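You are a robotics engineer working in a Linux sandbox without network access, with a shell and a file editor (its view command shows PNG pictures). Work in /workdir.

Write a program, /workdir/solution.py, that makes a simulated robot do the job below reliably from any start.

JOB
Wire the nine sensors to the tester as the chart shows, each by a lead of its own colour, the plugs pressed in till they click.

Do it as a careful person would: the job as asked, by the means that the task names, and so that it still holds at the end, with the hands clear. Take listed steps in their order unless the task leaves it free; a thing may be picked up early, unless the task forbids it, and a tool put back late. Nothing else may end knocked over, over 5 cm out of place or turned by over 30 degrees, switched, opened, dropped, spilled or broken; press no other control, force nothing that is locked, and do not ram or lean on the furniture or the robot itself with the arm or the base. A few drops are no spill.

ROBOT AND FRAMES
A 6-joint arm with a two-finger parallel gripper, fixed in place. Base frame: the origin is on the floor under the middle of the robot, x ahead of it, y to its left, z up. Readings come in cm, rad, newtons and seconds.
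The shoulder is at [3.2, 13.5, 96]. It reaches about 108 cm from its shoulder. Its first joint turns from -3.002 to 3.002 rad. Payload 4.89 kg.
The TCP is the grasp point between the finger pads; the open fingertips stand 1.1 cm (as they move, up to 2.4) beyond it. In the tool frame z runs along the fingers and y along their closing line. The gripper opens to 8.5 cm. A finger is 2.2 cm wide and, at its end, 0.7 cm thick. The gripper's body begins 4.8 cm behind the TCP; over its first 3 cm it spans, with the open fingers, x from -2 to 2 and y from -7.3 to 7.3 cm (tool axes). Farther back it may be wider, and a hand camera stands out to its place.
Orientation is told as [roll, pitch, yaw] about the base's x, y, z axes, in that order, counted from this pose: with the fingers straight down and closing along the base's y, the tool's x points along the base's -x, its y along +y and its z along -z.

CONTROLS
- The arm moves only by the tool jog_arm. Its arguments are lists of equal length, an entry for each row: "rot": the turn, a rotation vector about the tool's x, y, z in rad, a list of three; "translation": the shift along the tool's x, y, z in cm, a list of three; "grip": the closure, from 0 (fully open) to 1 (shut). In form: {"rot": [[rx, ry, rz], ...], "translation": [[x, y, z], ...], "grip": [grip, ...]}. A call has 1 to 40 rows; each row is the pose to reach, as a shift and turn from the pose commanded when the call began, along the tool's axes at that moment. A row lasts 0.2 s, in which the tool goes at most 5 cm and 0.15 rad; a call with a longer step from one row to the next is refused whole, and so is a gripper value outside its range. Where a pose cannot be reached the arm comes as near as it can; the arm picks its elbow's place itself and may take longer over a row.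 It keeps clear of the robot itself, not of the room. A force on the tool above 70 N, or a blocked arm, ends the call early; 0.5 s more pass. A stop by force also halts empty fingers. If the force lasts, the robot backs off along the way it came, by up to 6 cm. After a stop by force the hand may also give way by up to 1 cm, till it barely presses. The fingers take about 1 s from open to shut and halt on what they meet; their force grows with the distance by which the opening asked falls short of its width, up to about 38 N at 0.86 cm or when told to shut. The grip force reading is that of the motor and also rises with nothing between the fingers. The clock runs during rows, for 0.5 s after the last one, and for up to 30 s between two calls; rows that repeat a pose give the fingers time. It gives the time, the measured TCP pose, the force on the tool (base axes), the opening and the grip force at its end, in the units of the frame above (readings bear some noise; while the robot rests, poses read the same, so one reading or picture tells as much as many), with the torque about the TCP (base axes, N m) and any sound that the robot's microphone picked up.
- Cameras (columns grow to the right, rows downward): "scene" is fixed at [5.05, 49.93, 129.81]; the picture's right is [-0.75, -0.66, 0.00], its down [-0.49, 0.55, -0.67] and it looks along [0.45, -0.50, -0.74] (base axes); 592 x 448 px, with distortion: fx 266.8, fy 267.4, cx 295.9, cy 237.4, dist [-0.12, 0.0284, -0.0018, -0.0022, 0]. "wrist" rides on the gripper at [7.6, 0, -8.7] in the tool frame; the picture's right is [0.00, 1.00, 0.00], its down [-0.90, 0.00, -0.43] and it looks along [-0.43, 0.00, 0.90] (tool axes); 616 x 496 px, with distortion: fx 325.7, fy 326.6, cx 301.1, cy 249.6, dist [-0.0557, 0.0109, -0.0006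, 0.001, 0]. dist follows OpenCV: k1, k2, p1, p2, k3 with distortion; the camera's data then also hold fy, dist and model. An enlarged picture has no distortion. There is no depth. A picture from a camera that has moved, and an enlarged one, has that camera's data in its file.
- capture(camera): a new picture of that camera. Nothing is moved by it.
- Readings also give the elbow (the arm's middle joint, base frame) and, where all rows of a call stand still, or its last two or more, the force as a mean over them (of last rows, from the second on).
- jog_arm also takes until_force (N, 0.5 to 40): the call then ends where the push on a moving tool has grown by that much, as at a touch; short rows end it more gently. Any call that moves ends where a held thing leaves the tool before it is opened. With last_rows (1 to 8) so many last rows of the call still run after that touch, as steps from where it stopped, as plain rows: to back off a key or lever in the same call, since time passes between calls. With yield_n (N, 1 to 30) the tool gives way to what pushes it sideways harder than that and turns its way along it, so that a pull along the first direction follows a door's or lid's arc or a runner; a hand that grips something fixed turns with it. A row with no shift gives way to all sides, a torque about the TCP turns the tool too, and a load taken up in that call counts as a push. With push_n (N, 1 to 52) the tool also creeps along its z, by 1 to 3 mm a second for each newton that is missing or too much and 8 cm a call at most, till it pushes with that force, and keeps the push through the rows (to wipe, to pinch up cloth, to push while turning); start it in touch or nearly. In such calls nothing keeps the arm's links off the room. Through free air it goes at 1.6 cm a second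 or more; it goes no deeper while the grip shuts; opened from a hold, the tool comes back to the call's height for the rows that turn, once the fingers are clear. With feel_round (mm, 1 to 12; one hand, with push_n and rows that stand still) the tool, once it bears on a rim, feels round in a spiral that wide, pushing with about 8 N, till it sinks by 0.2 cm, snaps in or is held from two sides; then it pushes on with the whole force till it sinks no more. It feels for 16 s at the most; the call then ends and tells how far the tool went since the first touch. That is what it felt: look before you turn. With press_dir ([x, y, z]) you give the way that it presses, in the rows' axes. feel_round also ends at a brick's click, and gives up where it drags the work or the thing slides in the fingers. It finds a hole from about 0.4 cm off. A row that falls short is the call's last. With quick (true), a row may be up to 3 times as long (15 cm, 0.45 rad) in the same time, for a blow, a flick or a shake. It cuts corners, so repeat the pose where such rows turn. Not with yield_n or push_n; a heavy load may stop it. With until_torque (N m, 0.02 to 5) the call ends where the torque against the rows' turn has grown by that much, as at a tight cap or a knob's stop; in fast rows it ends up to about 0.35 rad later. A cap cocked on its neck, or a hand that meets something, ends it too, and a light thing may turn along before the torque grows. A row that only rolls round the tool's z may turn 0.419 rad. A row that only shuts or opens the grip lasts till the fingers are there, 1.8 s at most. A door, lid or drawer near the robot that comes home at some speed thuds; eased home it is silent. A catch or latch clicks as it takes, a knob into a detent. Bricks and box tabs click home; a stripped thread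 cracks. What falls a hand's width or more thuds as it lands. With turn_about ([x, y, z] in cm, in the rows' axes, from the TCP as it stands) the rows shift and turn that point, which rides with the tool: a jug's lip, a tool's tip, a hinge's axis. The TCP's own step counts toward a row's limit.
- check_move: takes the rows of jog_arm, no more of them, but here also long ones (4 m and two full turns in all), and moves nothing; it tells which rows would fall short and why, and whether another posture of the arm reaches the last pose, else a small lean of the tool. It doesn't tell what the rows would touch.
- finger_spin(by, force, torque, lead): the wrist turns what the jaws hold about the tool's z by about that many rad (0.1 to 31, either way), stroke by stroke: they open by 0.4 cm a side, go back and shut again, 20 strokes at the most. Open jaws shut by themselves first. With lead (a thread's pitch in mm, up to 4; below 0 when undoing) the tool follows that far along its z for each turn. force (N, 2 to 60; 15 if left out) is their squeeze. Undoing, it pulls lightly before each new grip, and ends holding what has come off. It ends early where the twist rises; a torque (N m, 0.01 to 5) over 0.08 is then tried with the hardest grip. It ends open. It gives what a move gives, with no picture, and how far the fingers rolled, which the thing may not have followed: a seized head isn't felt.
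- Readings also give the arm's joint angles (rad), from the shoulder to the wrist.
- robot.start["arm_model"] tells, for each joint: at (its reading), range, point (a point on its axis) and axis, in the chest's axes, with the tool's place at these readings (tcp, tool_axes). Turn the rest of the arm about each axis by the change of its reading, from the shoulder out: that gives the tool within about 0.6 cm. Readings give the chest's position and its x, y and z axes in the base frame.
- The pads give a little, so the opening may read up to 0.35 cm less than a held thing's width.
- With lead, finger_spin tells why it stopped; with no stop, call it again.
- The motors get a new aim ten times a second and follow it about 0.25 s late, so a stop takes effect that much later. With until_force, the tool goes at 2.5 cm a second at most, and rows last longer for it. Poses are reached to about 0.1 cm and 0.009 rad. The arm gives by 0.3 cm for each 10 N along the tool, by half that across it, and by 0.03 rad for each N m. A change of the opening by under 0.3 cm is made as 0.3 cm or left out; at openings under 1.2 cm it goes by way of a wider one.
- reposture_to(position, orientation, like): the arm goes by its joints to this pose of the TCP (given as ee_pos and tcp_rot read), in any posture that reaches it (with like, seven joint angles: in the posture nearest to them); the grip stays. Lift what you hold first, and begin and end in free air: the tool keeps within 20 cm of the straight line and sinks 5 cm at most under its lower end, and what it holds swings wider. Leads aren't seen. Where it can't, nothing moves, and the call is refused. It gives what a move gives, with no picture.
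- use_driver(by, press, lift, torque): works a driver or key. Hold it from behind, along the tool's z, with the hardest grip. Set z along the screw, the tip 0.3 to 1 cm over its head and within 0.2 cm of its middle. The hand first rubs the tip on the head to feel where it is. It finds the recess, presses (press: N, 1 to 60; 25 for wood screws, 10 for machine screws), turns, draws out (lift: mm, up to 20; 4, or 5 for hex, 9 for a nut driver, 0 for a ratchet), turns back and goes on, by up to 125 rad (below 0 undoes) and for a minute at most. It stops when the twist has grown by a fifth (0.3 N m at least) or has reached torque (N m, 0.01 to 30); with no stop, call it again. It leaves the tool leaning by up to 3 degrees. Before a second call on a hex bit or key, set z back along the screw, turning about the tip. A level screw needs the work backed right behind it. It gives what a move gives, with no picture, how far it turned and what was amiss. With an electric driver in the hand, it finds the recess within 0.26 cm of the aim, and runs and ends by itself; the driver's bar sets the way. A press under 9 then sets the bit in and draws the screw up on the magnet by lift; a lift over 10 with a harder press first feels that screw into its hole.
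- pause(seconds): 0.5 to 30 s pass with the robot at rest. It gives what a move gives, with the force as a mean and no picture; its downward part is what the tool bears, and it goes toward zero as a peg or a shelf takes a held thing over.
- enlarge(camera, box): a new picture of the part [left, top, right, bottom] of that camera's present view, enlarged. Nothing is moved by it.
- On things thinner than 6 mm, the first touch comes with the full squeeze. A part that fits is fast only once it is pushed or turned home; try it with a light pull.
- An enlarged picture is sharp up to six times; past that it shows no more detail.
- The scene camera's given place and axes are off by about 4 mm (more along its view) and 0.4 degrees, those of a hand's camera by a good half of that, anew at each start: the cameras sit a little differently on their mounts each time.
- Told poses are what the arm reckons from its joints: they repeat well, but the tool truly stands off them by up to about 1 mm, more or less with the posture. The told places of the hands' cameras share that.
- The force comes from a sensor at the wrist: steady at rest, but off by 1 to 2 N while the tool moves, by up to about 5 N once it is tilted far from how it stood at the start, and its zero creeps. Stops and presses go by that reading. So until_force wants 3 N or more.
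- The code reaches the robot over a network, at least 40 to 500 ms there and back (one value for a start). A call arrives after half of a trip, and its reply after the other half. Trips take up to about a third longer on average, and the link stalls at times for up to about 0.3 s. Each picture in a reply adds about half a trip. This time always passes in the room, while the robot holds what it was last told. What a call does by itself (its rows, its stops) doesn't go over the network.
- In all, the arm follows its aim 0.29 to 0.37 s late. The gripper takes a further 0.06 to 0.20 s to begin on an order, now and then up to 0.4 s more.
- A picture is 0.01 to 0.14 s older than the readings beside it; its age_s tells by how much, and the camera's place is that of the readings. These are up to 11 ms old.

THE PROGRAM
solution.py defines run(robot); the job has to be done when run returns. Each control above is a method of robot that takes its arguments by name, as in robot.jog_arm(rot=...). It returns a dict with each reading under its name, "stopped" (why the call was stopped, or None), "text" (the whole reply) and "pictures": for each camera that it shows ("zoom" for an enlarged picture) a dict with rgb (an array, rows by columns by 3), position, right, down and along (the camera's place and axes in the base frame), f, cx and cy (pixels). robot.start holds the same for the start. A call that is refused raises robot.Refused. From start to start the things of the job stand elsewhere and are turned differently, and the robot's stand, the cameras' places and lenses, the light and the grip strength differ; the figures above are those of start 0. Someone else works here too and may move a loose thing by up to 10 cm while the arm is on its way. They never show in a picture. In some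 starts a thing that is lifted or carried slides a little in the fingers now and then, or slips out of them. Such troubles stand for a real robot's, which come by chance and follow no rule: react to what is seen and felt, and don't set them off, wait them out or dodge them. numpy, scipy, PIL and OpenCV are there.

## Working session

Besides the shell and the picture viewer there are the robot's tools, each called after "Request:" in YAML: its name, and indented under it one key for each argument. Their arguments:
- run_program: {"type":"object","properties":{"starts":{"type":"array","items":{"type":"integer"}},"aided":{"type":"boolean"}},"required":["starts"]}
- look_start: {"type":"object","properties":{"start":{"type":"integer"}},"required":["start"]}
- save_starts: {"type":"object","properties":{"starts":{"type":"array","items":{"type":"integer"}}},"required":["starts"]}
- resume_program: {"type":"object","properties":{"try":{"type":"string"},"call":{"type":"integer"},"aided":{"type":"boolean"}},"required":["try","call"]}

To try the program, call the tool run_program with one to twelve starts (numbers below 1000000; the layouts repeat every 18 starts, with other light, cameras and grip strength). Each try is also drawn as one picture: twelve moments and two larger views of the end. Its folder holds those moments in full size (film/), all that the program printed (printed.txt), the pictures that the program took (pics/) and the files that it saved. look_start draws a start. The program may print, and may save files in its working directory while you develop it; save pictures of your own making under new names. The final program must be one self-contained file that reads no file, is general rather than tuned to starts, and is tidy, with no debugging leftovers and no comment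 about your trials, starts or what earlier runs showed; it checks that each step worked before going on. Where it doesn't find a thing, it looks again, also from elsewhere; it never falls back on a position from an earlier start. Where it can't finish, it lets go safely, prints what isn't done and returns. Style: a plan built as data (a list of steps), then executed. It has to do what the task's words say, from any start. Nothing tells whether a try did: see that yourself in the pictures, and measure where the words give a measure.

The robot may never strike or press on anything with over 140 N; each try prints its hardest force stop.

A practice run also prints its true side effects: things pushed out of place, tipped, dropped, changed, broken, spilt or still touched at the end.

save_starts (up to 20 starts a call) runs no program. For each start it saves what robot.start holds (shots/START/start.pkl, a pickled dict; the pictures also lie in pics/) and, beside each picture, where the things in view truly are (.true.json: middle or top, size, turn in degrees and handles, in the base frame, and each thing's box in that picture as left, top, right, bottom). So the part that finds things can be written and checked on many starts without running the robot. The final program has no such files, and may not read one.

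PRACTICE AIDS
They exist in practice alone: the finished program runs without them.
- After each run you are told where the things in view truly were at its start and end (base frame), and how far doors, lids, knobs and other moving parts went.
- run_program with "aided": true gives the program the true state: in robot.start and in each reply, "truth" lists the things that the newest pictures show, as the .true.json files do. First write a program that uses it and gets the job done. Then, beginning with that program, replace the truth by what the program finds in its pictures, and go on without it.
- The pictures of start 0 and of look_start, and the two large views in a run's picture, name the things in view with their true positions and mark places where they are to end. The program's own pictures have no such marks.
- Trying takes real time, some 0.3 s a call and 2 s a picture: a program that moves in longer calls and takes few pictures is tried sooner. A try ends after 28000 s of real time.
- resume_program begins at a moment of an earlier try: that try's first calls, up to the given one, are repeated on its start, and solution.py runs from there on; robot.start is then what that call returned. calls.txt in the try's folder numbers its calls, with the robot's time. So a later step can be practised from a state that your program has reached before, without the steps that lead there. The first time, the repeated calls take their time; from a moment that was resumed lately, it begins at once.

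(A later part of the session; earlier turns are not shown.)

```bash
cd /workdir && cat src/i_job.py
```

```text
# ---------------------------------------------------------------- the job

ZONES = ((13, 31), (-9, 32), (-12, 0), (-9, -32), (13, -31))     # parts of the bench, behind and left of the sensors
RACK_ZONES = ((4, 11), (4, -11))
ATTEMPTS = 12
PROUD = 0.17      # a plug that stands this far above its seat is not home


@dataclass
class Wire:
    """A line of the chart, with the lead that was taken for it."""
    sensor: int
    socket: int
    lead: Lead | None = None
    lanes: list = field(default_factory=list)         # the ways from the sensor to where the free plug has been laid
    strangers: list = field(default_factory=list)     # the other leads' plugs that lay on the bench the last time
    reach: float = 21.0                               # how far from the sensor the free plug came to lie
    misses: int = 0                                   # attempts at it since then

    @property
    def lane(self):
        return self.lanes[-1]

    @property
    def colour(self):
        return ROW_COLOURS["sensor"][self.sensor]

    @property
    def ends(self):
        return [("sensor", self.sensor), ("tester", self.socket)]

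    def __str__(self):
        return f"{ROW_LABELS['sensor'][self.sensor]}-{ROW_LABELS['tester'][self.socket]}"


class Job:
    def __init__(self, robot):
        self.arm = Arm(robot)
        self.bench = None
        self.held = None          # the plug between the fingers, in the tool's frame
        self.disturbed = []       # where leads were taken up or laid down since the map was last brought up to date
        self.eye_offsets = []     # where the camera saw sockets, from where they were expected
        self.proud = {}           # for the sockets whose plugs were seen not to be home, by how much
        self.sweeps = []          # the sockets whose tops were swept, once for each time
        self.checked = False      # whether nothing was touched since the plugs were last looked at

    # Moving

    def go(self, *goals, **options):
        arrived = self.arm.move(*goals, **options)
        self.check_grip()
        if not arrived:
            say("  STOP", self.arm.force, self.arm.reading["stopped"] and self.arm.reading["stopped"][:60], self.arm.pose[0], np.degrees(self.arm.reading["tcp_rot"]).round())
            raise Trouble("something is in the way")

    def feel(self, *goals):
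        """Go slowly, and give up if the hand or its lead catches on something."""
        self.go(*goals, until_force=7)

    def travel(self, goal):
        way = self.bench.route(self.arm.aim, goal, max(self.arm.opening, self.arm.width))
        (self.feel if self.held else self.go)(*way)

    def check_grip(self):
        if self.held and self.arm.width < 1.1:
            self.held = None
            self.disturbed.append(self.arm.pose[0])
            raise Trouble("the plug slipped out of the fingers")

    def work_free(self, start, last_resorts=()):
        """Raise the hand from about a pose, giving slack and trying another way whenever a cable hooks it."""
        arm = self.arm
        ways = list(ways_out(self.bench, start, arm.width))
        for low, limit in [(way, 5) for way in ways] + [(ways[0], limit) for limit in last_resorts]:
            slack = [raised(arm.aim, min(0.0, low[0][2] - arm.aim[0][2]))] * bool(arm.reading["stopped"])
            arm.move(*slack, low, until_force=limit + 1)
            if not arm.reading["stopped"]:
                arm.move(self.bench.within_reach(raised(low, 13)), until_force=limit)
            if not arm.reading["stopped"]:
                return
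            say("  RETREAT stop", arm.pose[0], arm.force)
        raise Trouble("the hand is caught")

    def withdraw(self):
        """Open the fingers and take the hand away."""
        arm = self.arm
        self.held = None
        arm.set_opening(np.clip(arm.width + 0.8, GRASP_OPENING, WIDE_OPENING))
        if arm.aim[0][2] < BENCH_Z + 26:
            self.work_free(arm.aim, (12, 30))

    def let_go(self):
        """Lower what the hand holds till it rests on something, and take the hand away."""
        if self.held:
            self.disturbed.append(self.arm.aim[0])
            self.arm.move(raised(self.arm.aim, BENCH_Z + 2 - self.arm.aim[0][2]), until_force=6)
        self.withdraw()

    # Looking

    def view_of(self, target, distance, yaw, pitch=0.1):
        """A picture of a place, from the asked side or else from where the arm can go."""
        poses = [viewpoint(target, distance + more, y, p) for more in (0, 6, 12) for y in (yaw, yaw_of(target))
                 for p in (pitch, pitch - 0.2, pitch - 0.4, pitch - 0.6, pitch - 0.8)]
        pose = next((p for p in poses if self.bench.clearance(p, self.arm.opening, arches=True) > 2), None)
        if pose is None:
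            raise Trouble("there is no place to look from")
        self.travel(pose)
        return self.arm.look()

    def find_rack(self):
        """Look from above, first where the scene camera suggests, till both rows of sockets are in view."""
        arm = self.arm
        places = [70 * heading(bearing) + BENCH_Z * UP for bearing in (0, 0.4, 0.8, 0.2, -0.4, -0.8, -0.2)]
        centre = work_centre(View(arm.robot.start["pictures"]["scene"]))
        if centre is not None:
            places = [turn(swing * UP) @ centre for swing in (0, 0.15, -0.15)] + places
        for place in places:
            place = min(np.linalg.norm(place[:2]), 78) * heading(yaw_of(place)) + (BENCH_Z + 7) * UP
            arm.move(viewpoint(place, 42, yaw_of(place), 0))
            view = arm.look()
            rows = find_rows(view)
            if len(rows) == 2 and np.linalg.norm(rows["sensor"].local(rows["tester"].middle)[:2] - [10.5, 0]) < 5:
                return view, rows
        raise Trouble("the sensors and the tester were not found")

    def survey(self):
        """Measure the sockets, read the chart and map the loose leads."""
        arm = self.arm
        view, rows = self.find_rack()
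        views, row = [view], rows["sensor"]
        back, left, _ = row.axes.T
        for swivel in (0, 0.25, -0.25, 0.5):
            for target, distance, yaw, pitch in ((row.middle + 3 * back - 6 * left, 29, -1.0, 0.0),
                                                 (row.middle + 3 * back + 6 * left, 29, 1.0, 0.0),
                                                 (row.middle + 22 * back + 5 * UP, 42, 0.0, -0.6)):
                arm.move(viewpoint(target, distance + 8 * abs(swivel), row.yaw + yaw + swivel, pitch))
                views.append(arm.look())
            try:
                sheet = views[-1]
                self.bench = Bench(arm.linkage, rows, read_chart(sheet, rows["tester"]))
                views += [self.view_of(self.bench.place(*zone, 0), 44, row.yaw, 0.0) for zone in ZONES]
                rows, arm.mount = adjust(views, rows)
                self.bench = Bench(arm.linkage, rows, read_chart(sheet, rows["tester"]))
            except Trouble as trouble:
                print(f"Looking again: {trouble}.")
                continue
            for view in views[:1] + views[-len(ZONES):]:
                self.bench.update(view)
            return
        raise Trouble("the sockets and the chart could not be measured")

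    def look_over(self, place):
        """Bring the map up to date around a place."""
        back, left, _ = self.bench.frame.local(place)
        target = self.bench.place(np.clip(back, -12, 13 if abs(left) > 20 else -8), left, 0)
        self.bench.update(self.view_of(target, 38, self.bench.frame.yaw))

    def measure(self, colour, place, yaw, pitch=0.4, top=2.0):
        """The loose plugs of a colour around a place and up to a height above the bench, seen from two sides."""
        target = np.array([*place[:2], BENCH_Z + top / 2])
        views = [self.view_of(target, 31, yaw + swivel, pitch) for swivel in (0.5, -0.5)]
        return plugs_in_space(views, colour, BENCH_Z + np.arange(0.7, top, 0.4), np.arange(0, min(top / 2, 1.6), 0.25),
                              lambda at: (self.bench.distance(at) > 0.4) & (np.linalg.norm(at - target, axis=-1) < 16))

    def find_lead(self, wire):
        """Choose a loose lead for a wire, searching the bench and the rack if the map has none."""
        bench = self.bench
        while self.disturbed:
            self.look_over(self.disturbed.pop())
        searches = [(zone, False) for zone in ZONES] + [(zone, True) for zone in ZONES + RACK_ZONES]
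        while (lead := choose_lead(bench, wire.sensor)[1]) is None:
            if not searches:
                raise Missing("no lead of that colour can be got at")
            zone, closely = searches.pop(0)
            place = bench.place(*zone, 0)
            if closely:
                bench.loose += self.measure(wire.colour, place, yaw_of(place), -0.4, 11)
            else:
                self.look_over(place)
        return lead

    def find_free_plug(self, wire):
        """The other plug of the lead that is in a wire's sensor, or None."""
        bench = self.bench
        anchor, socket = map(bench.socket, wire.ends)
        lanes = [wire.lane] + [heading(bench.frame.yaw + angle) for angle in (2.2, -2.2)]
        searches = [(anchor + 19 * lane, yaw_of(-lane)) for lane in lanes]
        searches.insert(0 if wire.lead.coiled else 1, (anchor, bench.frame.yaw, -0.6, 11))
        for place, *viewing in searches + [((anchor + socket) / 2, bench.frame.yaw, -0.2, 11)]:
            plugs = [plug for plug in self.measure(wire.colour, place, *viewing)
                     if np.linalg.norm(plug.tail - anchor) < CABLE and not any(map(plug.matches, wire.strangers))]
            for plug in sorted(plugs, key=lambda plug: np.linalg.norm(plug.centre - place) + 20 * bench.mapped(plug)):
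                middle = bench.place(-3, bench.frame.local((anchor + plug.centre) / 2)[1], 0)
                if joined(self.view_of(middle, 42, bench.frame.yaw), plug, seated_plug(wire.colour, anchor)):
                    return plug
                say("  UNJOINED", bench.frame.local(plug.centre))
            # Other cables may hide this one; a single new plug on the lane or by the sensor is the lead's own.
            new = [plug for plug in plugs if not bench.mapped(plug)]
            if len(new) == 1 and any(np.linalg.norm((new[0].centre - anchor - along * wire.lane)[:2]) < 6
                                     for along in (0, 20)):
                return new[0]
        return None

    def see_closely(self, plug):
        seen = plug_up_close(self.arm.look_closely(plug.centre), plug)
        if seen is None:
            raise Trouble("the plug is not where it was")
        return seen

    def inspect(self):
        """Measure how the plug sits in the fingers. Gives the picture, and whether it showed the plug."""
        arm = self.arm
        view = arm.look_closely(arm.pose[0] + arm.pose[1] @ [-0.4, 0, 2.6])
        seen = gripped_plug(view, arm.pose, self.held, np.pi / 4 * (arm.width > 1.6))
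        self.held = seen or self.held
        return view, seen is not None

    # Handling

    def close_on(self, plug):
        """Shut the fingers on a plug. Tells whether they met it."""
        self.arm.set_opening(0.0)
        self.held = plug.seen_from(self.arm.pose) if 1.15 < self.arm.width < 2.1 else None
        return self.held is not None

    def approach(self, plug, wished_lean, crowded):
        """Bring the open hand over a loose plug. Gives the plug as it is seen from there, and the grasp for it."""
        arm, bench = self.arm, self.bench
        for _ in range(3):
            grasp = choose_grasp(bench, plug, wished_lean)
            if grasp is None:
                raise Trouble("the hand cannot get at the plug")
            grasp = grasp if crowded else widened(bench, plug, grasp)
            near, arm.opening = grasp.pose(plug, 2), grasp.opening
            if np.linalg.norm(arm.aim[0] - near[0]) > 4 or np.linalg.norm(turn_between(arm.aim[1], near[1])) > 0.6:
                self.travel(bench.within_reach(raised(near, 6)))
            self.feel(near)
            seen = self.see_closely(plug)
            say("pick", np.degrees(grasp.lean), grasp.cost, np.linalg.norm(seen.tip - plug.tip), bench.frame.local(seen.centre), seen.way)
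            settled, plug = np.linalg.norm([seen.tip - plug.tip, seen.tail - plug.tail]) < 0.8, seen
            if settled:
                break
        return plug, grasp

    def draw_aside(self, plug):
        """Take a plug by its pin and lay it clear of its neighbours. Gives it as it lies there."""
        arm = self.arm
        swivel, shift = choose_pinch(self.bench, plug)
        axes = pinch_pose(plug, swivel)[1]
        self.withdraw()
        self.travel(self.bench.within_reach((plug.centre - 4 * axes[:, 0] + 5 * UP, axes)))
        plug = self.see_closely(plug)
        short, pose = pinch_pose(plug, swivel, 1.3), pinch_pose(plug, swivel)
        arm.set_opening(PIN_OPENING)
        self.feel(raised(short, 2.5), short, pose)
        snap(plug.tip, 60)
        arm.set_opening(0.0)
        say("PINCH", arm.width, shift)
        goal = pose[0] + shift, pose[1]
        self.feel(raised(pose, 2), raised(goal, 2), raised(goal, 0.2))
        snap(plug.tip, 60)
        self.withdraw()
        return replace(plug, centre=plug.centre + shift)

    def pick(self, plug, wished_lean):
        """Grasp a loose plug and lift it a little. If the fingers find no room beside it, it is drawn aside."""
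        arm = self.arm
        for crowded in (False, True):
            plug, grasp = self.approach(self.draw_aside(plug) if crowded else plug, wished_lean, crowded)
            pose = grasp.pose(plug)
            arm.move(grasp.pose(plug, 1.6), pose, until_force=6)
            if np.linalg.norm(arm.pose[0] - pose[0]) < 0.6 and self.close_on(plug):
                self.feel(grasp.pose(plug, 2))
                return
            say("  MISS", arm.pose[0] - pose[0], arm.width)
        raise Trouble("the fingers did not get hold of the plug")

    def secure(self, wire, wished_lean):
        """See that the held plug sits so that it can be pressed in.

        If it does not, it is set down, and the hand swings round it with the fingers too near for it to turn."""
        arm = self.arm
        if self.inspect()[1] and self.held.fit_to_press:
            return
        plug = self.set_down(wire)
        grasp = choose_grasp(self.bench, plug, wished_lean)
        for _ in range(3 if grasp else 0):
            leans = np.linspace(arm.linkage.angles(arm.aim)[1], grasp.lean, 4)
            self.held = None
            arm.set_opening(arm.width + 0.45)
            arm.move(*(replace(grasp, lean=lean, opening=arm.opening).pose(plug) for lean in leans), until_force=7)
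            say("REGRIP", np.degrees(grasp.lean), grasp.cost, arm.reading["stopped"])
            snap(plug.tip, 60)
            if not (self.close_on(plug) and self.inspect()[1]):
                break
            plug = self.held.carried(arm.pose)
< truncated lines 298-341 >
...(LOOP + 1) * heading(arm.linkage.angles(arm.aim)[0])

    def set_down(self, wire):
        """Bring the held plug down where it is easy to grasp, and give it as it lies there."""
        arm, bench = self.arm, self.bench
        if wire.ends[0] in bench.seated:
            side = np.sign(wire.lane @ bench.frame.axes[:, 1])
            place = bench.socket(wire.ends[0]) + bench.frame.axes @ [-11.5, side * np.sqrt(wire.reach ** 2 - 144), 0]
            way = heading(bench.frame.yaw - side * np.radians(74))
        else:
            self.hoist(self.under_cable())
            place, way = choose_spot(bench, self.under_cable())
            self.disturbed.append(place)
            bench.marks.append((place, -5))      # the cable bends at the held end, which then no longer lies well
            self.trail(place + 22 * way, place + (LOOP + 2) * way, 14, yaw_of(way))
        plug = level_plug(wire.colour, [*place[:2], BENCH_Z + HALF_BODY[0]], -way)
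        axes = tool_axes(yaw_of(way), np.clip(self.held.lean, -0.6, 0.85))
        pose = plug.centre - axes @ self.held.centre, axes
        self.travel(raised(pose, 3))
        arm.move(raised(pose, 0.2), until_force=7)
        return plug

    def in_hole(self):
        """Whether the held plug's pin stands in a hole, as told by a small move aside."""
        arm = self.arm
        arm.move(arm.pose)
        (position, axes), force = arm.aim, arm.force
        arm.move((position + 0.4 * axes[:, 1], axes))
        resistance = (force - arm.force) @ axes[:, 1]
        say("  HOLE", resistance)
        arm.move((position, axes))
        return resistance > 4

    def push_shoulder(self, mouth):
        """Push the plug in a socket on with the fingertips behind its body, which bears more than a grip does.

        If it does not click, it ends gripped as usual."""
        arm, axes = self.arm, self.arm.aim[1]
        held, self.held = plug_in_hand(self.held.colour, self.held.lean), None
        shoulder = mouth + 2 * HALF_BODY[2] * UP - axes @ PAD_CORNER, axes
        arm.set_opening(2.0)
        arm.move(raised(shoulder, 0.8), until_force=10)
        arm.set_opening(0.3)
        for beyond in (1.3, 2.1):
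            if not arm.clicked:
                arm.move(raised(shoulder, -beyond), step=0.25)
                say("  SHOULDER", arm.width, (arm.pose[0] - shoulder[0]), arm.force, arm.clicked)
        snap(mouth, 80)
        arm.move(raised(shoulder, 0.3))
        if not arm.clicked:
            pose = mouth - 0.7 * PIN * UP - axes @ held.tip, axes
            arm.set_opening(GRASP_OPENING)
            arm.move(pose, until_force=10)
            if not self.close_on(held.carried(pose)):
                self.disturbed.append(mouth)
                raise Trouble("the plug fell out of the socket")

    def push_home(self, mouth):
        """Push the held plug down into the socket under it. Tells whether it clicked."""
        def depth():
            say("  push", 0.3, self.held.carried(arm.pose).tip - mouth, arm.force, arm.clicked)
            return (mouth - self.held.carried(arm.pose).tip)[2]

        arm = self.arm
        arm.clicked = False
        flush = arm.aim[0] + mouth - self.held.carried(arm.pose).tip, arm.aim[1]
        # The first push only feels for the hole.
        arm.move(raised(flush, 0.3), raised(flush, -PIN - 0.3), step=0.25, until_force=10)
        if (sunk := depth()) > 0 and not arm.clicked:
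            arm.move(raised(flush, -sunk), raised(flush, -PIN - 1.2), step=0.25, until_force=35)
            if depth() > 0.45 and not arm.clicked and self.in_hole() and not arm.clicked:
                self.push_shoulder(mouth)
        if self.held:
            if arm.clicked:     # the click comes a little short of the seat
                arm.move(raised(arm.pose, -1.1), step=0.3)
                say("  firm", self.held.carried(arm.pose).tip - mouth, arm.force)
            self.go(raised(arm.pose, -0.05 if arm.clicked else 2), step=1)
        return arm.clicked

    def unwind(self, end, wished_yaw):
        """Lift the held plug from over a socket and turn the hand, to get the cable off its pin. Gives the new yaw."""
        arm, bench = self.arm, self.bench
        yaws = arm.linkage.angles(arm.aim)[0], choose_yaw(bench, self.held, end, wished_yaw)[1]
        say("  UNWIND", np.degrees(yaws))
        self.feel(*(bench.within_reach(upright_pose(self.held, bench.socket(end) + 13 * UP, yaw)) for yaw in yaws))
        return yaws[1]

    def press(self, end, yaw):
        """Bring the held plug down on a socket, press it in till it clicks, and let go."""
        def over(*places):
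            poses = [upright_pose(self.held, socket + out * outward + height * UP, yaw) for out, height in places]
            return [pose for pose in poses[:-1] if bench.clearance(pose, arm.width, fingers=False) > 0.3] + poses[-1:]

        arm, bench = self.arm, self.bench
        socket = bench.socket(end)
        other_yaws = [2 * bench.frame.yaw - yaw, bench.frame.yaw] if end[0] == "tester" else []
        # Coming in low and from outside the rows, the hand pushes other cables aside instead of down on the socket.
        outward, offset = (-bench.frame.axes[:, 0], 4) if end[0] == "sensor" else (bench.frame.axes[:, 0], 0)
        # In further attempts the pin first sweeps the socket's top clear of them, inward and outward by turns.
        for attempt, miss in enumerate(((0, 0), (0, 0), (0, 0), (0.2, 0), (-0.2, 0), (0, 0.2), (0, -0.2))):
            for height in (5, 11):
                if attempt:
                    self.feel(*over((0, height - 3.5), (offset, height)))
                view, seen = self.inspect()
                if known := seen or attempt == 0:
                    break
            if not (known and self.held.fit_to_press):
                raise Trouble("the plug has slid in the fingers")
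            tangled = wound(view, self.held.carried(arm.pose))
            if attempt or end in self.proud:
                first, last = ((3.5, -4.5), (-2.5, 3.5))[self.sweeps.count(end) % 2]
                self.sweeps.append(end)
                arm.move(*over((first, 3), (first, 0.2), (last, 0.2), (0, 0.2)), until_force=5)
                self.go(*over((0, 1.2)), step=1)
            else:
                self.feel(*over((offset, 5), (offset, 1.2), (0, 1.2)))
            view, _ = self.inspect()
            if other_yaws and tangled and wound(view, self.held.carried(arm.pose)):
                yaw = self.unwind(end, other_yaws.pop(0))
                continue
            pixel, frame = eye_pixel(view, socket, end[0], self.held.colour), turn(yaw * UP)
            if pixel is not None:
                if attempt == 0 and covered(view, socket, self.held.colour):
                    say("  COVERED")
                    continue
                self.eye_offsets.append((view.at_height(pixel, socket[2]) - socket) @ frame)
            mouth = socket + frame @ (np.median(self.eye_offsets[-3:] or [np.zeros(3)], 0) + [*miss, 0])
            arm.move(upright_pose(self.held, mouth + 0.5 * UP, yaw), until_force=10)
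            if self.push_home(mouth):
                bench.seated[end] = yaw
                self.proud.pop(end, None)
                self.withdraw()
                return
            snap(socket)
        raise Trouble("the plug did not click")

    def grip_seated(self, end):
        """Shut the fingers on the plug in a socket. Tells whether it is still there."""
        arm, bench = self.arm, self.bench
        socket, held = bench.socket(end), plug_in_hand(ROW_COLOURS[end[0]][end[1]], 1.05)
        others = copy.copy(bench)
        others.seated = {other: yaw for other, yaw in bench.seated.items() if other != end}
        tip = socket + (self.proud.get(end, 0.0) - PIN) * UP
        pose = upright_pose(held, tip, choose_yaw(others, held, end, bench.seated[end])[1])
        behind = backed(pose, 4)
        arm.opening = GRASP_OPENING
        self.travel(bench.within_reach(raised(behind, 12)))
        self.feel(behind, pose)
        if not self.close_on(held.carried(pose)):
            del bench.seated[end]
        return self.held is not None

    def unplug(self, end):
        if not self.grip_seated(end):
            raise Trouble("the plug is no longer in its socket")
        del self.bench.seated[end]
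        self.go(raised(self.arm.aim, 3), step=0.3)

    # Steps

    def plug_sensor(self, wire, place, lane=None, yaw=None):
        """Lift the held lead off a place, lay its free plug on a lane and press the held one into the sensor."""
        bench = self.bench
        socket = bench.socket(wire.ends[0])
        if lane is None:
            _, lane, yaw = choose_lane(bench, wire.sensor, wire.lead, wire.lanes)
        wire.lanes.append(lane)
        wire.strangers, wire.misses = list(bench.loose), 0
        self.hoist(place)
        self.disturbed.append(socket + 20 * lane)
        length = min(28, -17.5 / (lane @ bench.frame.axes[:, 0]))
        slant = wrap(yaw_of(lane) - bench.frame.yaw)
        laying = bench.frame.yaw + np.sign(slant) * max(abs(slant) - 0.33, abs(yaw - bench.frame.yaw))
        self.trail(socket + length * lane, socket + 0.43 * length * lane, 15, laying)
        _, yaw = choose_yaw(bench, self.held, wire.ends[0], yaw)
        self.press(wire.ends[0], yaw)
        say("  yaw", np.degrees(yaw - bench.frame.yaw), "lane", np.degrees(wrap(yaw_of(wire.lane) - bench.frame.yaw)))

    def plug_tester(self, wire, plug):
        """Bring the free plug of the sensor's lead over the sensors and press it into the tester."""
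        arm, bench = self.arm, self.bench
        anchor, socket = map(bench.socket, wire.ends)
        if not wire.misses:
            wire.reach = np.clip(np.linalg.norm((plug.centre - anchor)[:2]) + 2, 16, 21)
        wire.misses += 1
        self.pick(plug, 50)
        self.secure(wire, 50)
        start = arm.linkage.angles(arm.aim)[0]
        homeward = yaw_of(socket - anchor) + np.copysign(np.pi, start - bench.frame.yaw)
        _, yaw = choose_yaw(bench, self.held, wire.ends[1], homeward)
        say("  yaw", np.degrees(yaw - bench.frame.yaw), "cost", _)
        halfway = np.array([*(anchor + arm.aim[0])[:2] / 2, socket[2] + 13])
        self.feel(raised(arm.aim, 2), upright_pose(self.held, halfway, (start + yaw) / 2),
                  bench.within_reach(upright_pose(self.held, socket + 13 * UP, yaw)))
        self.press(wire.ends[1], yaw)

    def lay_anew(self, wire, plug):
        """Take a lead out of its sensor to lay its free plug, which is None if it was not found, in a better place."""
        bench, end = self.bench, wire.ends[0]
        laid_badly = plug and not wire.misses and bench.frame.local(plug.centre)[0] > -8
        # Two corrections of a lane are tried, and then another lane.
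        lane = correct_lane(bench, end, wire.lane, plug) if laid_badly and len(wire.lanes) % 3 else ()
        self.unplug(end)
        say("UNPLUGGED")
        self.plug_sensor(wire, plug.centre if plug else self.under_cable(), *lane)

    def press_anew(self, end):
        """Lift a plug that is not home, which may be for a cable under it, and press it in again."""
        self.unplug(end)
        self.press(end, self.arm.linkage.angles(self.arm.aim)[0])

    def advance(self, wire):
        """Bring a wire one step on, from whatever state its lead is in."""
        bench = self.bench
        sensor, socket = wire.ends
        self.checked = False
        if sensor in bench.seated and socket in bench.seated:
            self.press_anew(sensor if sensor in self.proud else socket)
            return
        if sensor in bench.seated:
            plug = self.find_free_plug(wire)
            say_mate(bench, wire, plug)
            if plug and wire.misses < 3 and choose_grasp(bench, plug):
                self.plug_tester(wire, plug)
            else:
                self.lay_anew(wire, plug)
            return
        if socket in bench.seated:
            self.unplug(socket)
        else:
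            wire.lead = self.find_lead(wire)
            say("WIRE", wire, "curl", wire.lead.curl, wire.lead.coiled)
            self.disturbed.append(wire.lead.plug.centre)
            bench.marks.append((wire.lead.plug.centre, 3))
            bench.take(replace(wire.lead, mate=None))
            self.pick(wire.lead.plug, 60)
            bench.take(wire.lead)
            self.secure(wire, 60)
        self.plug_sensor(wire, self.under_cable())

    def is_wired(self, wire):
        return all(end in self.bench.seated and end not in self.proud for end in wire.ends)

    def connect(self, wire):
        """Wire one sensor to its socket."""
        bench = self.bench
        bench.marks.clear()
        for _ in range(ATTEMPTS):
            try:
                if self.arm.latched < len(bench.seated):
                    self.check()
                if self.is_wired(wire):
                    return
                self.advance(wire)
            except Missing:
                raise
            except Trouble as trouble:
                print(f"Another attempt at {wire}: {trouble}.")
                snap(self.arm.pose[0])
                if self.held and wire.ends[1] not in bench.seated:
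                    with contextlib.suppress(Trouble):
                        self.set_down(wire)
                self.let_go()
        raise Trouble("it did not work in several attempts")

    def check(self):
        """Measure from several sides whether each plug is home. Feel for the hidden ones, and push them.

        So are the others pushed, the highest first, while more were heard to come out than are known to have."""
        arm, bench = self.arm, self.bench
        if self.checked and arm.latched >= len(bench.seated):
            return
        views = [self.view_of(bench.place(5, left, 9), 30, bench.frame.yaw + swivel, pitch)
                 for swivel, pitch, left in itertools.product((0.7, 0, -0.7), (-0.95, -0.5), (9, -9))]
        rises = {end: rise_of(views, seated_plug(ROW_COLOURS[end[0]][end[1]], bench.socket(end)))
                 for end in bench.seated}
        say("RISES", *(f"{k[0]}{i + 1}:{r:.2f}" for (k, i), r in sorted(rises.items()) if r > 0.08))
        self.proud, self.checked = {end: rise for end, rise in rises.items() if PROUD < rise < np.inf}, True
        for end in sorted(rises, key=rises.get, reverse=True):
            if rises[end] == np.inf or arm.latched < len(bench.seated):
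                say("RESEAT", end, arm.latched, len(bench.seated))
                with contextlib.suppress(Trouble):
                    if self.grip_seated(end):
                        self.go(raised(arm.aim, -1.2), arm.aim, step=0.25)
                self.withdraw()
        if arm.latched < len(bench.seated) and not self.proud:
            print("A plug was heard to come out, but was not found.")
        arm.latched = len(bench.seated)

    def park(self):
        self.let_go()
        self.travel((self.bench.place(-18, 0, 32), tool_axes(self.bench.frame.yaw)))
```

```bash
cd /workdir && sed -n 296,345p src/i_job.py; cat src/j_run.py; cat src/a_head.py
```

```text
                break
            plug = self.held.carried(arm.pose)
            if self.held.fit_to_press:
                self.feel(grasp.pose(plug, 2))
                return
        self.withdraw()
        raise Trouble("the plug sits badly in the fingers")

    def hoist(self, place):
        """Lift the held lead off the place where it lies till it hangs free in front of the sensors."""
        arm, bench = self.arm, self.bench
        yaw = arm.linkage.angles(arm.aim)[0]
        back, left, _ = bench.frame.local(place)
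        front = bench.place(-11, left, 0)
        # A lead that lies among the sockets has to come straight up, or its plug wedges between them.
        routes = [(bench.place(4, np.clip(left + aside, -20, 20), 0), HANG + 20) for aside in (0, 10, -10)]
        if back < -3 or abs(left) > 23:
            routes.insert(0, (place if back > -11 and abs(left) > 23 else front, HANG + 5))
        start = raised(arm.aim, -1.3)
        for over, height in routes[:1] + routes:
            try:
                self.feel(bench.within_reach(raised(arm.aim, 5)),
                          *(hanging_pose(bench, self.held, at, height, yaw) for at in (over, front)))
                return
            except Trouble:
                if self.held is None:
                    raise
                if arm.aim[0][2] < start[0][2] + 14:
                    self.work_free(start)
                else:
                    self.feel(raised(arm.aim, -8))
        raise Trouble("the lead is caught")

    def trail(self, touchdown, toward, height, yaw):
        """Set the hanging plug down and draw the lead out from there, coming down to a height."""
        def hanging(place, level):
            return hanging_pose(self.bench, self.held, place, level, yaw)

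        self.go(hanging(touchdown, HANG + 5), eased=True)
        self.go(hanging(touchdown, HANG + 1), hanging(touchdown + (toward - touchdown) / 4, HANG - 4),
                hanging(toward, height), step=2, eased=True)

    def under_cable(self):
        """Roughly where the held lead lies or hangs."""
        arm = self.arm
        return self.held.carried(arm.pose).centre + (LOOP + 1) * heading(arm.linkage.angles(arm.aim)[0])

    def set_down(self, wire):
        """Bring the held plug down where it is easy to grasp, and give it as it lies there."""
        arm, bench = self.arm, self.bench


def run(robot):
    job = Job(robot)
    try:
        job.survey()
    except Trouble as trouble:
        print(f"Nothing is wired: {trouble}.")
        return

    wires = [Wire(sensor, job.bench.chart.wiring[sensor]) for sensor in choose_order(job.bench)]
    wiring = [(f"Wiring {wire}", job.connect, wire) for wire in wires]
    # The later rounds only make good what failed or what the check found loose.
    plan = [*wiring, ("Checking the plugs", job.check)] * 3 + [("Parking", job.park)]
    for name, action, *arguments in plan:
        try:
            action(*arguments)
        except Trouble as trouble:
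            print(f"{name}: {trouble}.")

    undone = [str(wire) for wire in wires if not job.is_wired(wire)]
    print(f"Not wired: {', '.join(undone)}." if undone else "All nine sensors are wired.")
"""Wire nine sensors to a tester with patch leads, as the chart behind the tester shows.

The wrist camera surveys the sockets and reads the chart. For each line of the chart the robot then
takes a lead of that colour by one plug, lays the other plug down in front of the sensors, presses the
first into the sensor, picks the second up and presses it into the tester.

Units are cm, rad and N. A pose is a pair (position, rotation matrix) in the base frame.
"""
import contextlib
import copy
import itertools
from dataclasses import dataclass, field, replace

import cv2
import numpy as np
from scipy import ndimage, optimize
from scipy.spatial.transform import Rotation

UP = np.array([0.0, 0.0, 1.0])
TOOL_DOWN = np.diag([-1.0, 1.0, -1.0])

# The things of the job.
COLOURS = ("red", "yellow", "blue")
ROW_COLOURS = {"sensor": COLOURS * 3, "tester": tuple(c for c in COLOURS for _ in range(3))}
ROW_LABELS = {"sensor": "123456789", "tester": "ABCDEFGHJ"}
ROW_HEIGHT = {"sensor": 6.7, "tester": 7.0}      # socket mouths above the bench
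EYE_RADIUS = {"sensor": 0.35, "tester": 0.7}     # uncoloured middle of a socket's coloured ring
PITCH = 4.0
BENCH_Z = 74.0
HALF_BODY = np.array([0.7, 0.7, 1.4])            # a plug's body; its z points to the pin
BODY_ROUNDING = 0.2
PIN = 1.0
BOOT = 1.0
CABLE = 29.0

# The hand.
PAD_CORNER = np.array([1.1, 0.0, 2.4])           # a fingertip's corner on the camera's side
BETWEEN_PADS = np.array([-0.5, 0.0, 2.3])        # where a held plug's centre usually is
FINGER = 0.7                                     # a fingertip's thickness
FULL_OPENING = 8.5


class Trouble(Exception):
    """A step did not work."""


class Missing(Trouble):
    """A thing was not found in a search of the whole bench."""


def unit(v):
    v = np.asarray(v, float)
    return v / np.linalg.norm(v, axis=-1, keepdims=True)


def turn(vector):
    return cv2.Rodrigues(np.asarray(vector, float))[0]


def turn_between(a, b):
    """The rotation vector, in the axes of a, that turns a into b."""
    return Rotation.from_matrix(a.T @ b).as_rotvec()


def heading(yaw):
    return np.array([np.cos(yaw), np.sin(yaw), 0.0])


def yaw_of(v):
    return float(np.arctan2(v[1], v[0]))


def wrap(angle):
    return (angle + np.pi) % (2 * np.pi) - np.pi


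def tool_axes(yaw, pitch=0.0, roll=0.0):
    return Rotation.from_euler("xyz", [roll, pitch, yaw]).as_matrix() @ TOOL_DOWN
```

```bash
cd /workdir && cat src/e_plugs.py; cat dev/env.py
```

```text
# ---------------------------------------------------------------- plugs

CABLE_TINT = {"red": -0.02, "yellow": 0.25, "blue": 0.1}     # a thin cable blurs into the green
FINGER_ROW = 0.03      # the fingers hide the wrist picture below this slope from its axis


@dataclass
class Plug:
    """A plug's body: z points to the pin, y along the line on which fingers close on it."""
    colour: str
    centre: np.ndarray
    axes: np.ndarray
    measured: bool = False      # whether it was seen clearly between the fingers

    @property
    def way(self):
        return self.axes[:, 2]

    @property
    def tip(self):
        return self.centre + (HALF_BODY[2] + PIN) * self.way

    @property
    def tail(self):
        return self.centre - (HALF_BODY[2] + BOOT) * self.way

    @property
    def lean(self):
        """In the tool's frame: 0 if it lies across the fingers, a right angle if it points along them."""
        return float(np.arctan2(self.way[2], self.way[0]))

    @property
    def fit_to_press(self):
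        """In the tool's frame: whether the hand would stay off a socket while the plug goes home in it."""
        return 0.65 < self.lean < 1.6 and -0.6 < (PAD_CORNER - self.centre) @ self.way < HALF_BODY[2] - 0.05

    def matches(self, other):
        """Whether the two are sightings of one plug."""
        return self.colour == other.colour and np.linalg.norm([self.tip - other.tip, self.tail - other.tail]) < 1.6

    def rolled(self, angle):
        return Plug(self.colour, self.centre, self.axes @ turn(angle * UP))

    def carried(self, pose):
        """The plug, given in the tool's frame, in the base frame."""
        return Plug(self.colour, pose[0] + pose[1] @ self.centre, pose[1] @ self.axes)

    def seen_from(self, pose):
        """The plug, given in the base frame, in the tool's frame."""
        return Plug(self.colour, (self.centre - pose[0]) @ pose[1], pose[1].T @ self.axes)


def level_plug(colour, centre, way):
    """A plug with its y level."""
    side = unit(np.cross(way, UP + [1e-6, 0, 0]))
    return Plug(colour, np.asarray(centre, float), np.stack([np.cross(side, way), side, way], 1))


def plug_in_hand(colour, lean, centre=BETWEEN_PADS):
    """A plug between the fingers, in the tool's frame."""
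    return Plug(colour, np.multiply(centre, [1, 0, 1]), turn([0, np.pi / 2 - lean, 0]))


def seated_plug(colour, mouth):
    return level_plug(colour, mouth + HALF_BODY[2] * UP, -UP)


def above_fingers(view, points, margin=25):
    c = (points - view.position) @ view.axes
    return view.shows(points, margin) & (c[..., 1] < FINGER_ROW * c[..., 2])


def directions(dips):
    return np.array([np.cos(dip) * heading(yaw) - np.sin(dip) * UP for dip in dips
                     for yaw in np.linspace(-np.pi, np.pi, max(4, int(48 * np.cos(dip))), endpoint=False)])


def thick_places(views, colour, heights):
    """Points at these heights where every view shows something of the colour as thick as a plug."""
    places = None
    for view in views:
        depth = cv2.distanceTransform((view.tint(colour) > 0.2).astype(np.uint8), cv2.DIST_L2, 5)
        if places is None:
            pixels = np.argwhere(depth > 2.5)[:, ::-1]
            places = np.vstack([view.at_height(pixels, height) for height in heights])
        away = (places - view.position) @ view.axes[:, 2]
        places = places[view.sample(depth, places) * away / view.focal[0] > 0.5]
    grain = np.array([0.2, 0.2, 0.01])
    return np.unique(np.round(places / grain), axis=0) * grain


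def likeness(view, colour, places, ways):
    """How much a view looks like a plug at each place, pointing each way: a body, a black boot, a bare pin."""
    light, green = view.rgb.max(2), view.tint("green") > 0.25
    dark = np.clip(1.4 - 2.2 * light / (np.median(light[green]) if green.any() else 150), 0, 1)
    member = np.clip(view.tint(colour) / 0.2 - 0.5, 0, 1)
    sides = unit(np.cross(ways, (places - view.position)[:, None]))

    def probe(image, along, across):
        return view.sample(image, np.array([places[:, None] + a * ways + b * sides for a in along for b in across]))

    body = probe(member, (-1.2, -0.6, 0, 0.6, 1.2), (-0.5, 0.5)).mean(0)
    boot = probe(dark * (1 - member), (-1.8, -2.0, -2.2), (0,))
    cord = probe(member, (-2.8,), (-0.1, 0.1)).max(0)
    pin = probe(np.maximum(member, dark), (1.9, 2.3, 2.8), (-0.4, 0, 0.4)).mean(0)
    flanks = probe(np.maximum(member, dark), (-2.1,), (-0.75, 0.75)).mean(0)
    beside = probe(member, (-0.8, 0.8), (-1.1, 1.1)).mean(0)
    score = 2 * body + (boot.max(0) + boot.mean(0)) / 2 + 0.4 * cord - 0.6 * pin - 0.4 * flanks - 0.4 * beside
    return score * (body > 0.75) * (boot.max(0) > 0.3)


def spot_plugs(views, colour, places, ways):
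    """The plugs at any of the places."""
    if not len(places):
        return []
    score = np.vstack([np.mean([likeness(view, colour, some, ways) for view in views], 0)
                       for some in np.array_split(places, 1 + len(places) * len(ways) // 50000)])
    found = []
    while score.max() > 2.0:
        at, way = np.unravel_index(score.argmax(), score.shape)
        found.append(level_plug(colour, places[at], ways[way]))
        score[np.all(np.abs((places - places[at]) @ found[-1].axes) < [2.0, 1.2, 2.2], 1)] = 0
    return found


def plug_parts():
    """Points on the plug's convex parts, from the cable to the pin."""
    def rings(*profile):
        return np.vstack([radius * directions([0])[::2] + z * UP for radius, z in profile])

    ball = directions(np.radians(np.arange(-84, 90, 12)))[1::2]
    end = HALF_BODY[2]
    return {"cable": rings((0.2, -end - BOOT - 0.6), (0.2, -end - BOOT)),
            "boot": rings((0.283, -end - BOOT), (0.387, -end)),
            "body": np.copysign([0.47, 0.47, end - BODY_ROUNDING], ball) + BODY_ROUNDING * ball,
            "pin": rings((0.25, end), (0.25, end + PIN - 0.25), (0.13, end + PIN))}


PLUG_PARTS = plug_parts()


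def outline(view, plug, names):
    """Points, in the plug's frame, on the visible outline of these parts, and its normals in the picture."""
    eye = (view.position - plug.centre) @ plug.way
    points, normals, nearer = [], [], []
    depth = {name: max(eye - part[:, 2].max(), part[:, 2].min() - eye) for name, part in PLUG_PARTS.items()}
    for name in sorted(depth, key=depth.get):
        part = PLUG_PARTS[name]
        pixels = view.pixel(plug.centre + part @ plug.axes.T).astype(np.float32)
        hull = cv2.convexHull(pixels, returnPoints=False).ravel()
        if name in names:
            loop = np.append(hull, hull[0])
            sides = np.diff(pixels[loop], axis=0)
            lengths = np.append(0, np.cumsum(np.linalg.norm(sides, axis=1)))
            marks = np.arange(1.0, lengths[-1], 2.0)
            rim = np.stack([np.interp(marks, lengths, column[loop]) for column in (*part.T, *pixels.T)], 1)
            free = np.array([all(cv2.pointPolygonTest(cover, tuple(pixel), True) < -2.0 for cover in nearer)
                             for pixel in rim[:, 3:]], bool)
            points.append(rim[free, :3])
            normals.append(unit(sides[np.searchsorted(lengths, marks[free]) - 1])[:, ::-1] * [1, -1])
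        nearer.append(pixels[hull])
    return np.vstack(points), np.vstack(normals)


def outline_edges(view, plug, reach, gripped=False):
    """Outline points, their normals, and the pixels of the picture's edges within reach of them.

    A wide search finds where the body's colour ends; a narrow one the steepest change."""
    wide = reach > 0.15
    points, normals = outline(view, plug, ("body",) if wide else ("cable", "boot", "body"))
    usable = points[:, 2] > -HALF_BODY[2] - BOOT - 0.01
    if gripped:
        usable &= np.abs(points[:, 2]) > HALF_BODY[2] - BODY_ROUNDING
    points, normals = points[usable], normals[usable]
    steps = np.linspace(-1, 1, 41) * max(reach * view.scale(plug.centre), 2.0)
    base = view.pixel(plug.centre + points @ plug.axes.T)
    profile = sample(view.smooth, base[:, None] + normals[:, None] * steps[:, None])
    if wide:
        middle = (profile[:, :6].mean(1) + profile[:, -6:].mean(1)) / 2
        member = tint(profile, plug.colour) > np.clip(tint(middle, plug.colour), 0.05, 0.3)[:, None]
        edge = np.argmax(np.cumsum(2.0 * member - 1, 1), 1)
        good = member.any(1)
    else:
        blurred = ndimage.gaussian_filter1d(profile, 0.6 / (steps[1] - steps[0]), 1)
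        change = np.linalg.norm(np.diff(blurred, axis=1), axis=2)
        edge = change.argmax(1)
        good = change.max(1) > 2.5 * (steps[1] - steps[0])
    good &= (edge > 0) & (edge < len(steps) - 2)
    pixels = base + normals * (steps[edge] + (steps[1] - steps[0]) / 2)[:, None]
    return points[good], normals[good], pixels[good], len(points)


def fit_plug(views, plug, slack, reaches=(0.7, 0.4, 0.2, 0.15, 0.1), gripped=False):
    """Fit a plug to its outline in the views; also gives the share of the outline that matches.

    slack is how far the plug may be off along and about its own axes."""
    def moved(x):
        return Plug(plug.colour, plug.centre + plug.axes @ x[:3], plug.axes @ turn(x[3:]))

    def misses(x):
        body = moved(x)
        return np.concatenate([np.sum((pixels - view.pixel(body.centre + points @ body.axes.T)) * normals, 1)
                               / view.scale(plug.centre) for view, (points, normals, pixels, _) in zip(views, edges)])

    x, stiffness = np.zeros(6), np.diag(np.asarray(slack, float) ** -2)
    for reach in reaches:
        edges = [outline_edges(view, moved(x), reach, gripped) for view in views]
        for _ in range(4):
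            gaps = misses(x)
            slopes = np.stack([(misses(x + 1e-4 * e) - gaps) / 1e-4 for e in np.eye(6)], 1)
            weighted = slopes.T / (1 + (gaps / (reach / 4)) ** 2) / (reach / 2) ** 2
            x = x - np.linalg.solve(weighted @ slopes + stiffness, weighted @ gaps + stiffness @ x)
    return moved(x), np.sum(np.abs(misses(x)) < 0.6 * reaches[-1]) / max(sum(e[3] for e in edges), 1)


FLAT_SLACK = (0.02, 2.0, 2.0, 1.0, 0.01, 0.01)
LOOSE_SLACK = (2.0, 2.0, 2.0, 1.0, 1.0, 0.5)
UPRIGHT_SLACK = (0.15, 0.15, 1.0, 0.1, 0.1, 1.0)


def lying_plugs(view, in_sight):
    """The plugs that lie flat on the bench. in_sight tells which places count."""
    found = []
    green = (view.tint("green") > 0.25).astype(np.float32)
    for colour in COLOURS:
        places = thick_places([view], colour, [BENCH_Z + HALF_BODY[0]])
        on_bench = view.sample(green, places[:, None] + 2.5 * directions([0])).mean(1) > 0.2
        for plug in spot_plugs([view], colour, places[on_bench & in_sight(view, places)], directions([0])):
            plug, match = fit_plug([view], plug, FLAT_SLACK)
            found += [plug] * bool(match > 0.5)
    return found


def plugs_in_space(views, colour, heights, dips, allowed):
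    """The plugs of a colour that all the views show, however they lie. allowed tells which places count."""
    places = thick_places(views, colour, heights)
    fits = []
    for plug in spot_plugs(views, colour, places[allowed(places)], directions(dips)):
        rolled = (fit_plug(views, plug.rolled(roll), LOOSE_SLACK) for roll in (0, 0.5, -0.5))
        fits.append(max(rolled, key=lambda fit: fit[1]))
    say("  fits", [(plug.centre, round(match, 2)) for plug, match in fits])
    return [plug for plug, match in fits if match > 0.6 and allowed(plug.centre)]


def plug_up_close(view, plug):
    """A loose plug as a close view shows it, or None. The hand may have pressed it flat by its cable."""
    way = heading(yaw_of(plug.way))
    flat = level_plug(plug.colour, [*plug.centre[:2], BENCH_Z + HALF_BODY[0]], way)
    best, best_match = fit_plug([view], flat, FLAT_SLACK)
    say("  flat", best_match)
    for start in (plug, best.rolled(0.5), best.rolled(-0.5)):
        if best_match < 0.85:
            seen, match = fit_plug([view], start, LOOSE_SLACK)
            if match - 0.1 > best_match and min(seen.tip[2], seen.centre[2] - 0.4) > BENCH_Z - 0.1:
                best, best_match = seen, match - 0.1
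    say("  close", best_match)
    return best if best_match > 0.62 else None


def gripped_plug(view, pose, guess, roll):
    """Where the plug sits between the fingers, in the tool's frame, or None if the view does not tell.

    Cables in front of the plug can mimic its edges, so only a much better match overrules the guess."""
    known = plug_in_hand(guess.colour, guess.lean, guess.centre)
    _, kept = fit_plug([view], known.rolled(roll).carried(pose), (0.01, 0.1, 0.01, 0.02, 0.003, 0.01),
                       (0.1, 0.06, 0.04), gripped=True)
    best, best_match = guess if kept > 0.72 else None, np.clip(0.6 + 0.4 * kept, 0.85, 0.93)
    leans = sorted(np.arange(-0.1, 1.6, 0.2), key=lambda lean: abs(lean - guess.lean))
    starts = [known] + [plug_in_hand(guess.colour, lean) for lean in leans]
    for shift, start in itertools.product((0, -0.8, 0.8, -1.5, 1.5), starts):
        plug = Plug(guess.colour, start.centre + shift * start.way, start.axes).rolled(roll).carried(pose)
        plug, _ = fit_plug([view], plug, (0.01, 0.1, 1.0, 0.01, 0.01, 0.01), (0.5, 0.25), gripped=True)
        plug, match = fit_plug([view], plug, (9, 9, 9, 0.02, 9, 0.01), (0.15, 0.1, 0.06, 0.04), gripped=True)
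        plug = plug.seen_from(pose)
        shifted = guess.measured and kept > 0.55 and np.linalg.norm(plug.centre - guess.centre) > 0.13
        if match > max(best_match, 0.97 * shifted):
            best, best_match = plug, match
        if max(best_match, kept) > 0.95:
            break
    say("  held", best and (best.centre, round(np.degrees(best.lean), 1).item()), best_match, kept)
    return best and replace(best, measured=guess.measured or max(best_match, kept) > 0.95)


def joined(view, plug, other):
    """Whether a cable runs from one plug to the other, as far as the view can tell."""
    cable = np.uint8(view.tint(plug.colour) > CABLE_TINT[plug.colour])
    patches = cv2.connectedComponents(cv2.dilate(cable, disc(0.5 * view.scale(plug.centre))))[1]
    ends = ndimage.map_coordinates(patches, view.pixel([plug.tail, other.tail]).T[::-1], order=0)
    return ends[0] == ends[1] != 0


def covered(view, mouth, colour):
    """Whether a cable of another colour lies where a plug's body is to stand."""
    foot = mouth + 0.2 * UP + np.vstack([radius * directions([0]) for radius in (0.7, 0.9)])
    return any(np.mean(view.sample(view.tint(other), foot) > 0.25) > 0.1 for other in COLOURS if other != colour)


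def wound(view, plug):
    """Whether a cable of a held plug's own colour runs across its pin."""
    across, along = np.meshgrid(np.arange(-0.9, 0.91, 0.1), HALF_BODY[2] + np.arange(0.4, PIN + 0.5, 0.1))
    points = plug.centre + across[..., None] * plug.axes[:, 1] + along[..., None] * plug.way
    return np.mean((view.sample(view.tint(plug.colour), points) > 0.25).any(0)[np.abs(across[0]) > 0.35]) > 0.8


def stands(view, plug):
    """Whether a view clearly shows an upright plug about there."""
    body = plug.centre + list(itertools.product((-0.4, 0.4), (-0.4, 0.4), (0.3, 0.7, 1.1)))
    fits = (fit_plug([view], plug.rolled(roll), UPRIGHT_SLACK, (0.15, 0.15, 0.1)) for roll in (0, 0.5, -0.5))
    return (above_fingers(view, plug.tail, 10) and np.mean(view.sample(view.tint(plug.colour), body) > 0.2) > 0.75
            and any(match > 0.58 for _, match in fits))


def rise_of(views, seated):
    """How much higher the views show a plug than it would stand if seated; infinite if they do not show it."""
    views = [view for view in views if stands(view, seated)]
    if len(views) < 3:
        return np.inf
    fits = []
    for rise, roll in itertools.product((0, 0.35), (0, 0.5, -0.5)):
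        start = replace(seated, centre=seated.centre + rise * UP).rolled(roll)
        plug, match = fit_plug(views, start, UPRIGHT_SLACK, (0.15, 0.15, 0.1, 0.06))
        fits.append((plug.centre[2] - seated.centre[2], match))
    return max(fits, key=lambda fit: fit[1] - 0.2 * fit[0])[0]


import pickle,time,glob,json,sys,os
exec(''.join(open(f).read() for f in sorted(glob.glob('/workdir/src/*.py'))))
np.set_printoptions(precision=2,suppress=True,linewidth=200)
sys.path.insert(0,'/workdir/dev')
from mont import mont
def pic(f):
    p=json.load(open(f[:-4]+'.json')); p['rgb']=cv2.imread(f)[...,::-1].copy(); return p
def log(d):
    out=[]; f=open(d+'/log.pkl','rb')
    while True:
        try: out.append(pickle.load(f))
        except Exception: return out
def wrists(d,mount=np.zeros(6)):
    P=[pic(f) for f in sorted(glob.glob(d+'/pics/*_wrist.png'))]
    b=white_balance(P[0]['rgb']); return [View(p,mount,b) for p in P[1:]]
def bgr(v): return np.ascontiguousarray(np.clip(v.rgb,0,255).astype(np.uint8)[...,::-1])
def ip(p): return tuple(int(round(x)) for x in p)
def drawplug(im,v,p,col=(255,255,255),k=1):
    C=np.array(list(itertools.product((-1,1),repeat=3)))*HALF_BODY
    q=v.pixel(p.centre+C@p.axes.T)*k+(k-1)/2
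    for i in range(8):
        for b in (1,2,4):
            if not i&b: cv2.line(im,ip(q[i]),ip(q[i|b]),col,1,cv2.LINE_AA)
    cv2.line(im,ip(v.pixel(p.centre)*k),ip(v.pixel(p.tip)*k),(255,0,255),1)
say=print
def offline_bench(k):
    V=wrists(f'/workdir/runs/006_start{k}')
    rows,mount=adjust(V,find_rows(V[0]))
    st=pickle.load(open(f'/workdir/shots/{k}/start.pkl','rb'))
    b=Bench(Linkage(st),rows,read_chart(V[4],rows['tester']))
    for v in V[:1]+V[5:]: b.update(v)
    return b,V
def run_pics(d):
    """call number -> picture file"""
    files=sorted(glob.glob(d+'/pics/*.png'),key=lambda f:int(os.path.basename(f).split('_')[0]))[2:]
    ns=[n for n,name,k,o,t in log(d) if name in('capture','enlarge')]
    return dict(zip(ns,files))
def run_cal(d):
    f=d+'/cal.pkl'
    f='/workdir/tmp/cal_'+os.path.basename(d)+'.pkl'
    if not os.path.exists(f):
        P=[pic(x) for x in list(run_pics(d).values())[:7]]; b=white_balance(pic(d+'/pics/000_wrist.png')['rgb'])
        V=[View(p,np.zeros(6),b) for p in P]
        rows,mount=adjust(V,find_rows(V[0])); pickle.dump(({k:(r.middle,r.yaw) for k,r in rows.items()},mount,b),open(f,'wb'))
    rows,mount,b=pickle.load(open(f,'rb')); return {k:Row(*r) for k,r in rows.items()},mount,b
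def pose_of(o):
    r,p,y=o['tcp_rot']; return np.array(o['ee_pos'],float),tool_axes(y,p,r)
def inhand_set(dirs):
    out=[]
    for d in dirs:
        F=run_pics(d); rows,mount,b=run_cal(d)
        for n,name,k,o,t in log(d):
            if 'ee_pos' in o: pose=pose_of(o); w=o['width']; pitch=o['tcp_rot'][1]
            if name=='enlarge' and k['camera']=='wrist' and 1.2<w<1.6:
                c=pose[0]+pose[1]@[-0.5,0,2.3]
                T=[x for x in o['truth'] if 'plug' in x['name'] and np.linalg.norm(x['centre']-c)<1.5]
                if T: out.append(dict(f=F[n],view=View(pic(F[n]),mount,b),pose=pose,colour=T[0]['name'].split()[0],centre=(T[0]['centre']-pose[0])@pose[1],tilt=T[0]['tilt'],pitch=np.degrees(pitch)))
    return out
def draw_map(b):
    im=np.array([[40,40,40],[0,0,255],[0,255,255],[255,80,0]],np.uint8)[b.paint]; im[(b.top>0)&(b.paint==0)]=(60,110,60)
    for p in b.loose:
        L=b.trace(p); line=np.int32(b.cells(L.cable)[::-1]).T.copy()
        cv2.polylines(im,[line],False,(255,255,255) if L.mate else (255,0,255),1)
        cv2.line(im,ip(b.cells(p.tail)[::-1]),ip(b.cells(p.tip)[::-1]),(0,0,0) if (g:=choose_grasp(b,p)) and g.lean>0.7 else (255,0,255),2)
    return im[::-1,::-1]
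def load_bench(d):
    z=pickle.load(open(d+'/bench.pkl','rb'))
    b=Bench(Linkage(log(d)[0][3]),{k:Row(*r) for k,r in z['rows'].items()},Chart(*z['chart']))
    b.paint,b.top,b.loose=z['paint'],z['top'],[Plug(*p) for p in z['loose']]
    return b
def calls(d,a,b):
    for n,name,k,o,t in log(d):
        if a<=n<=b and 'ee_pos' in o: print(n,len(k.get('rot',[])),k.get('until_force'),o['ee_pos'],np.degrees(o['tcp_rot']).round(),o['ft_force'],o['width'],o.get('heard') or '',(o['stopped'] or '')[:70],*[v for q,v in o.items() if 'out of reach' in q])
def before(d,n,cam=None,back=0):
    F=run_pics(d); K={m:(name,k.get('camera')) for m,name,k,o,t in log(d)}
    return F[[m for m in F if m<=n and (cam is None or K[m]=={'w':('capture','wrist'),'z':('enlarge','wrist'),'s':('enlarge','scene')}[cam])][-1-back]]
def cl(d,a,b):
    for n,name,k,o,t in log(d):
        if a<=n<=b and 'ee_pos' in o: print(n,np.round(o['ee_pos'],1),np.degrees(o['tcp_rot']).round()[1:],o['ft_force'],o['moment'],o['width'],o.get('heard') or '',(o['stopped'] or '')[11:17])
```

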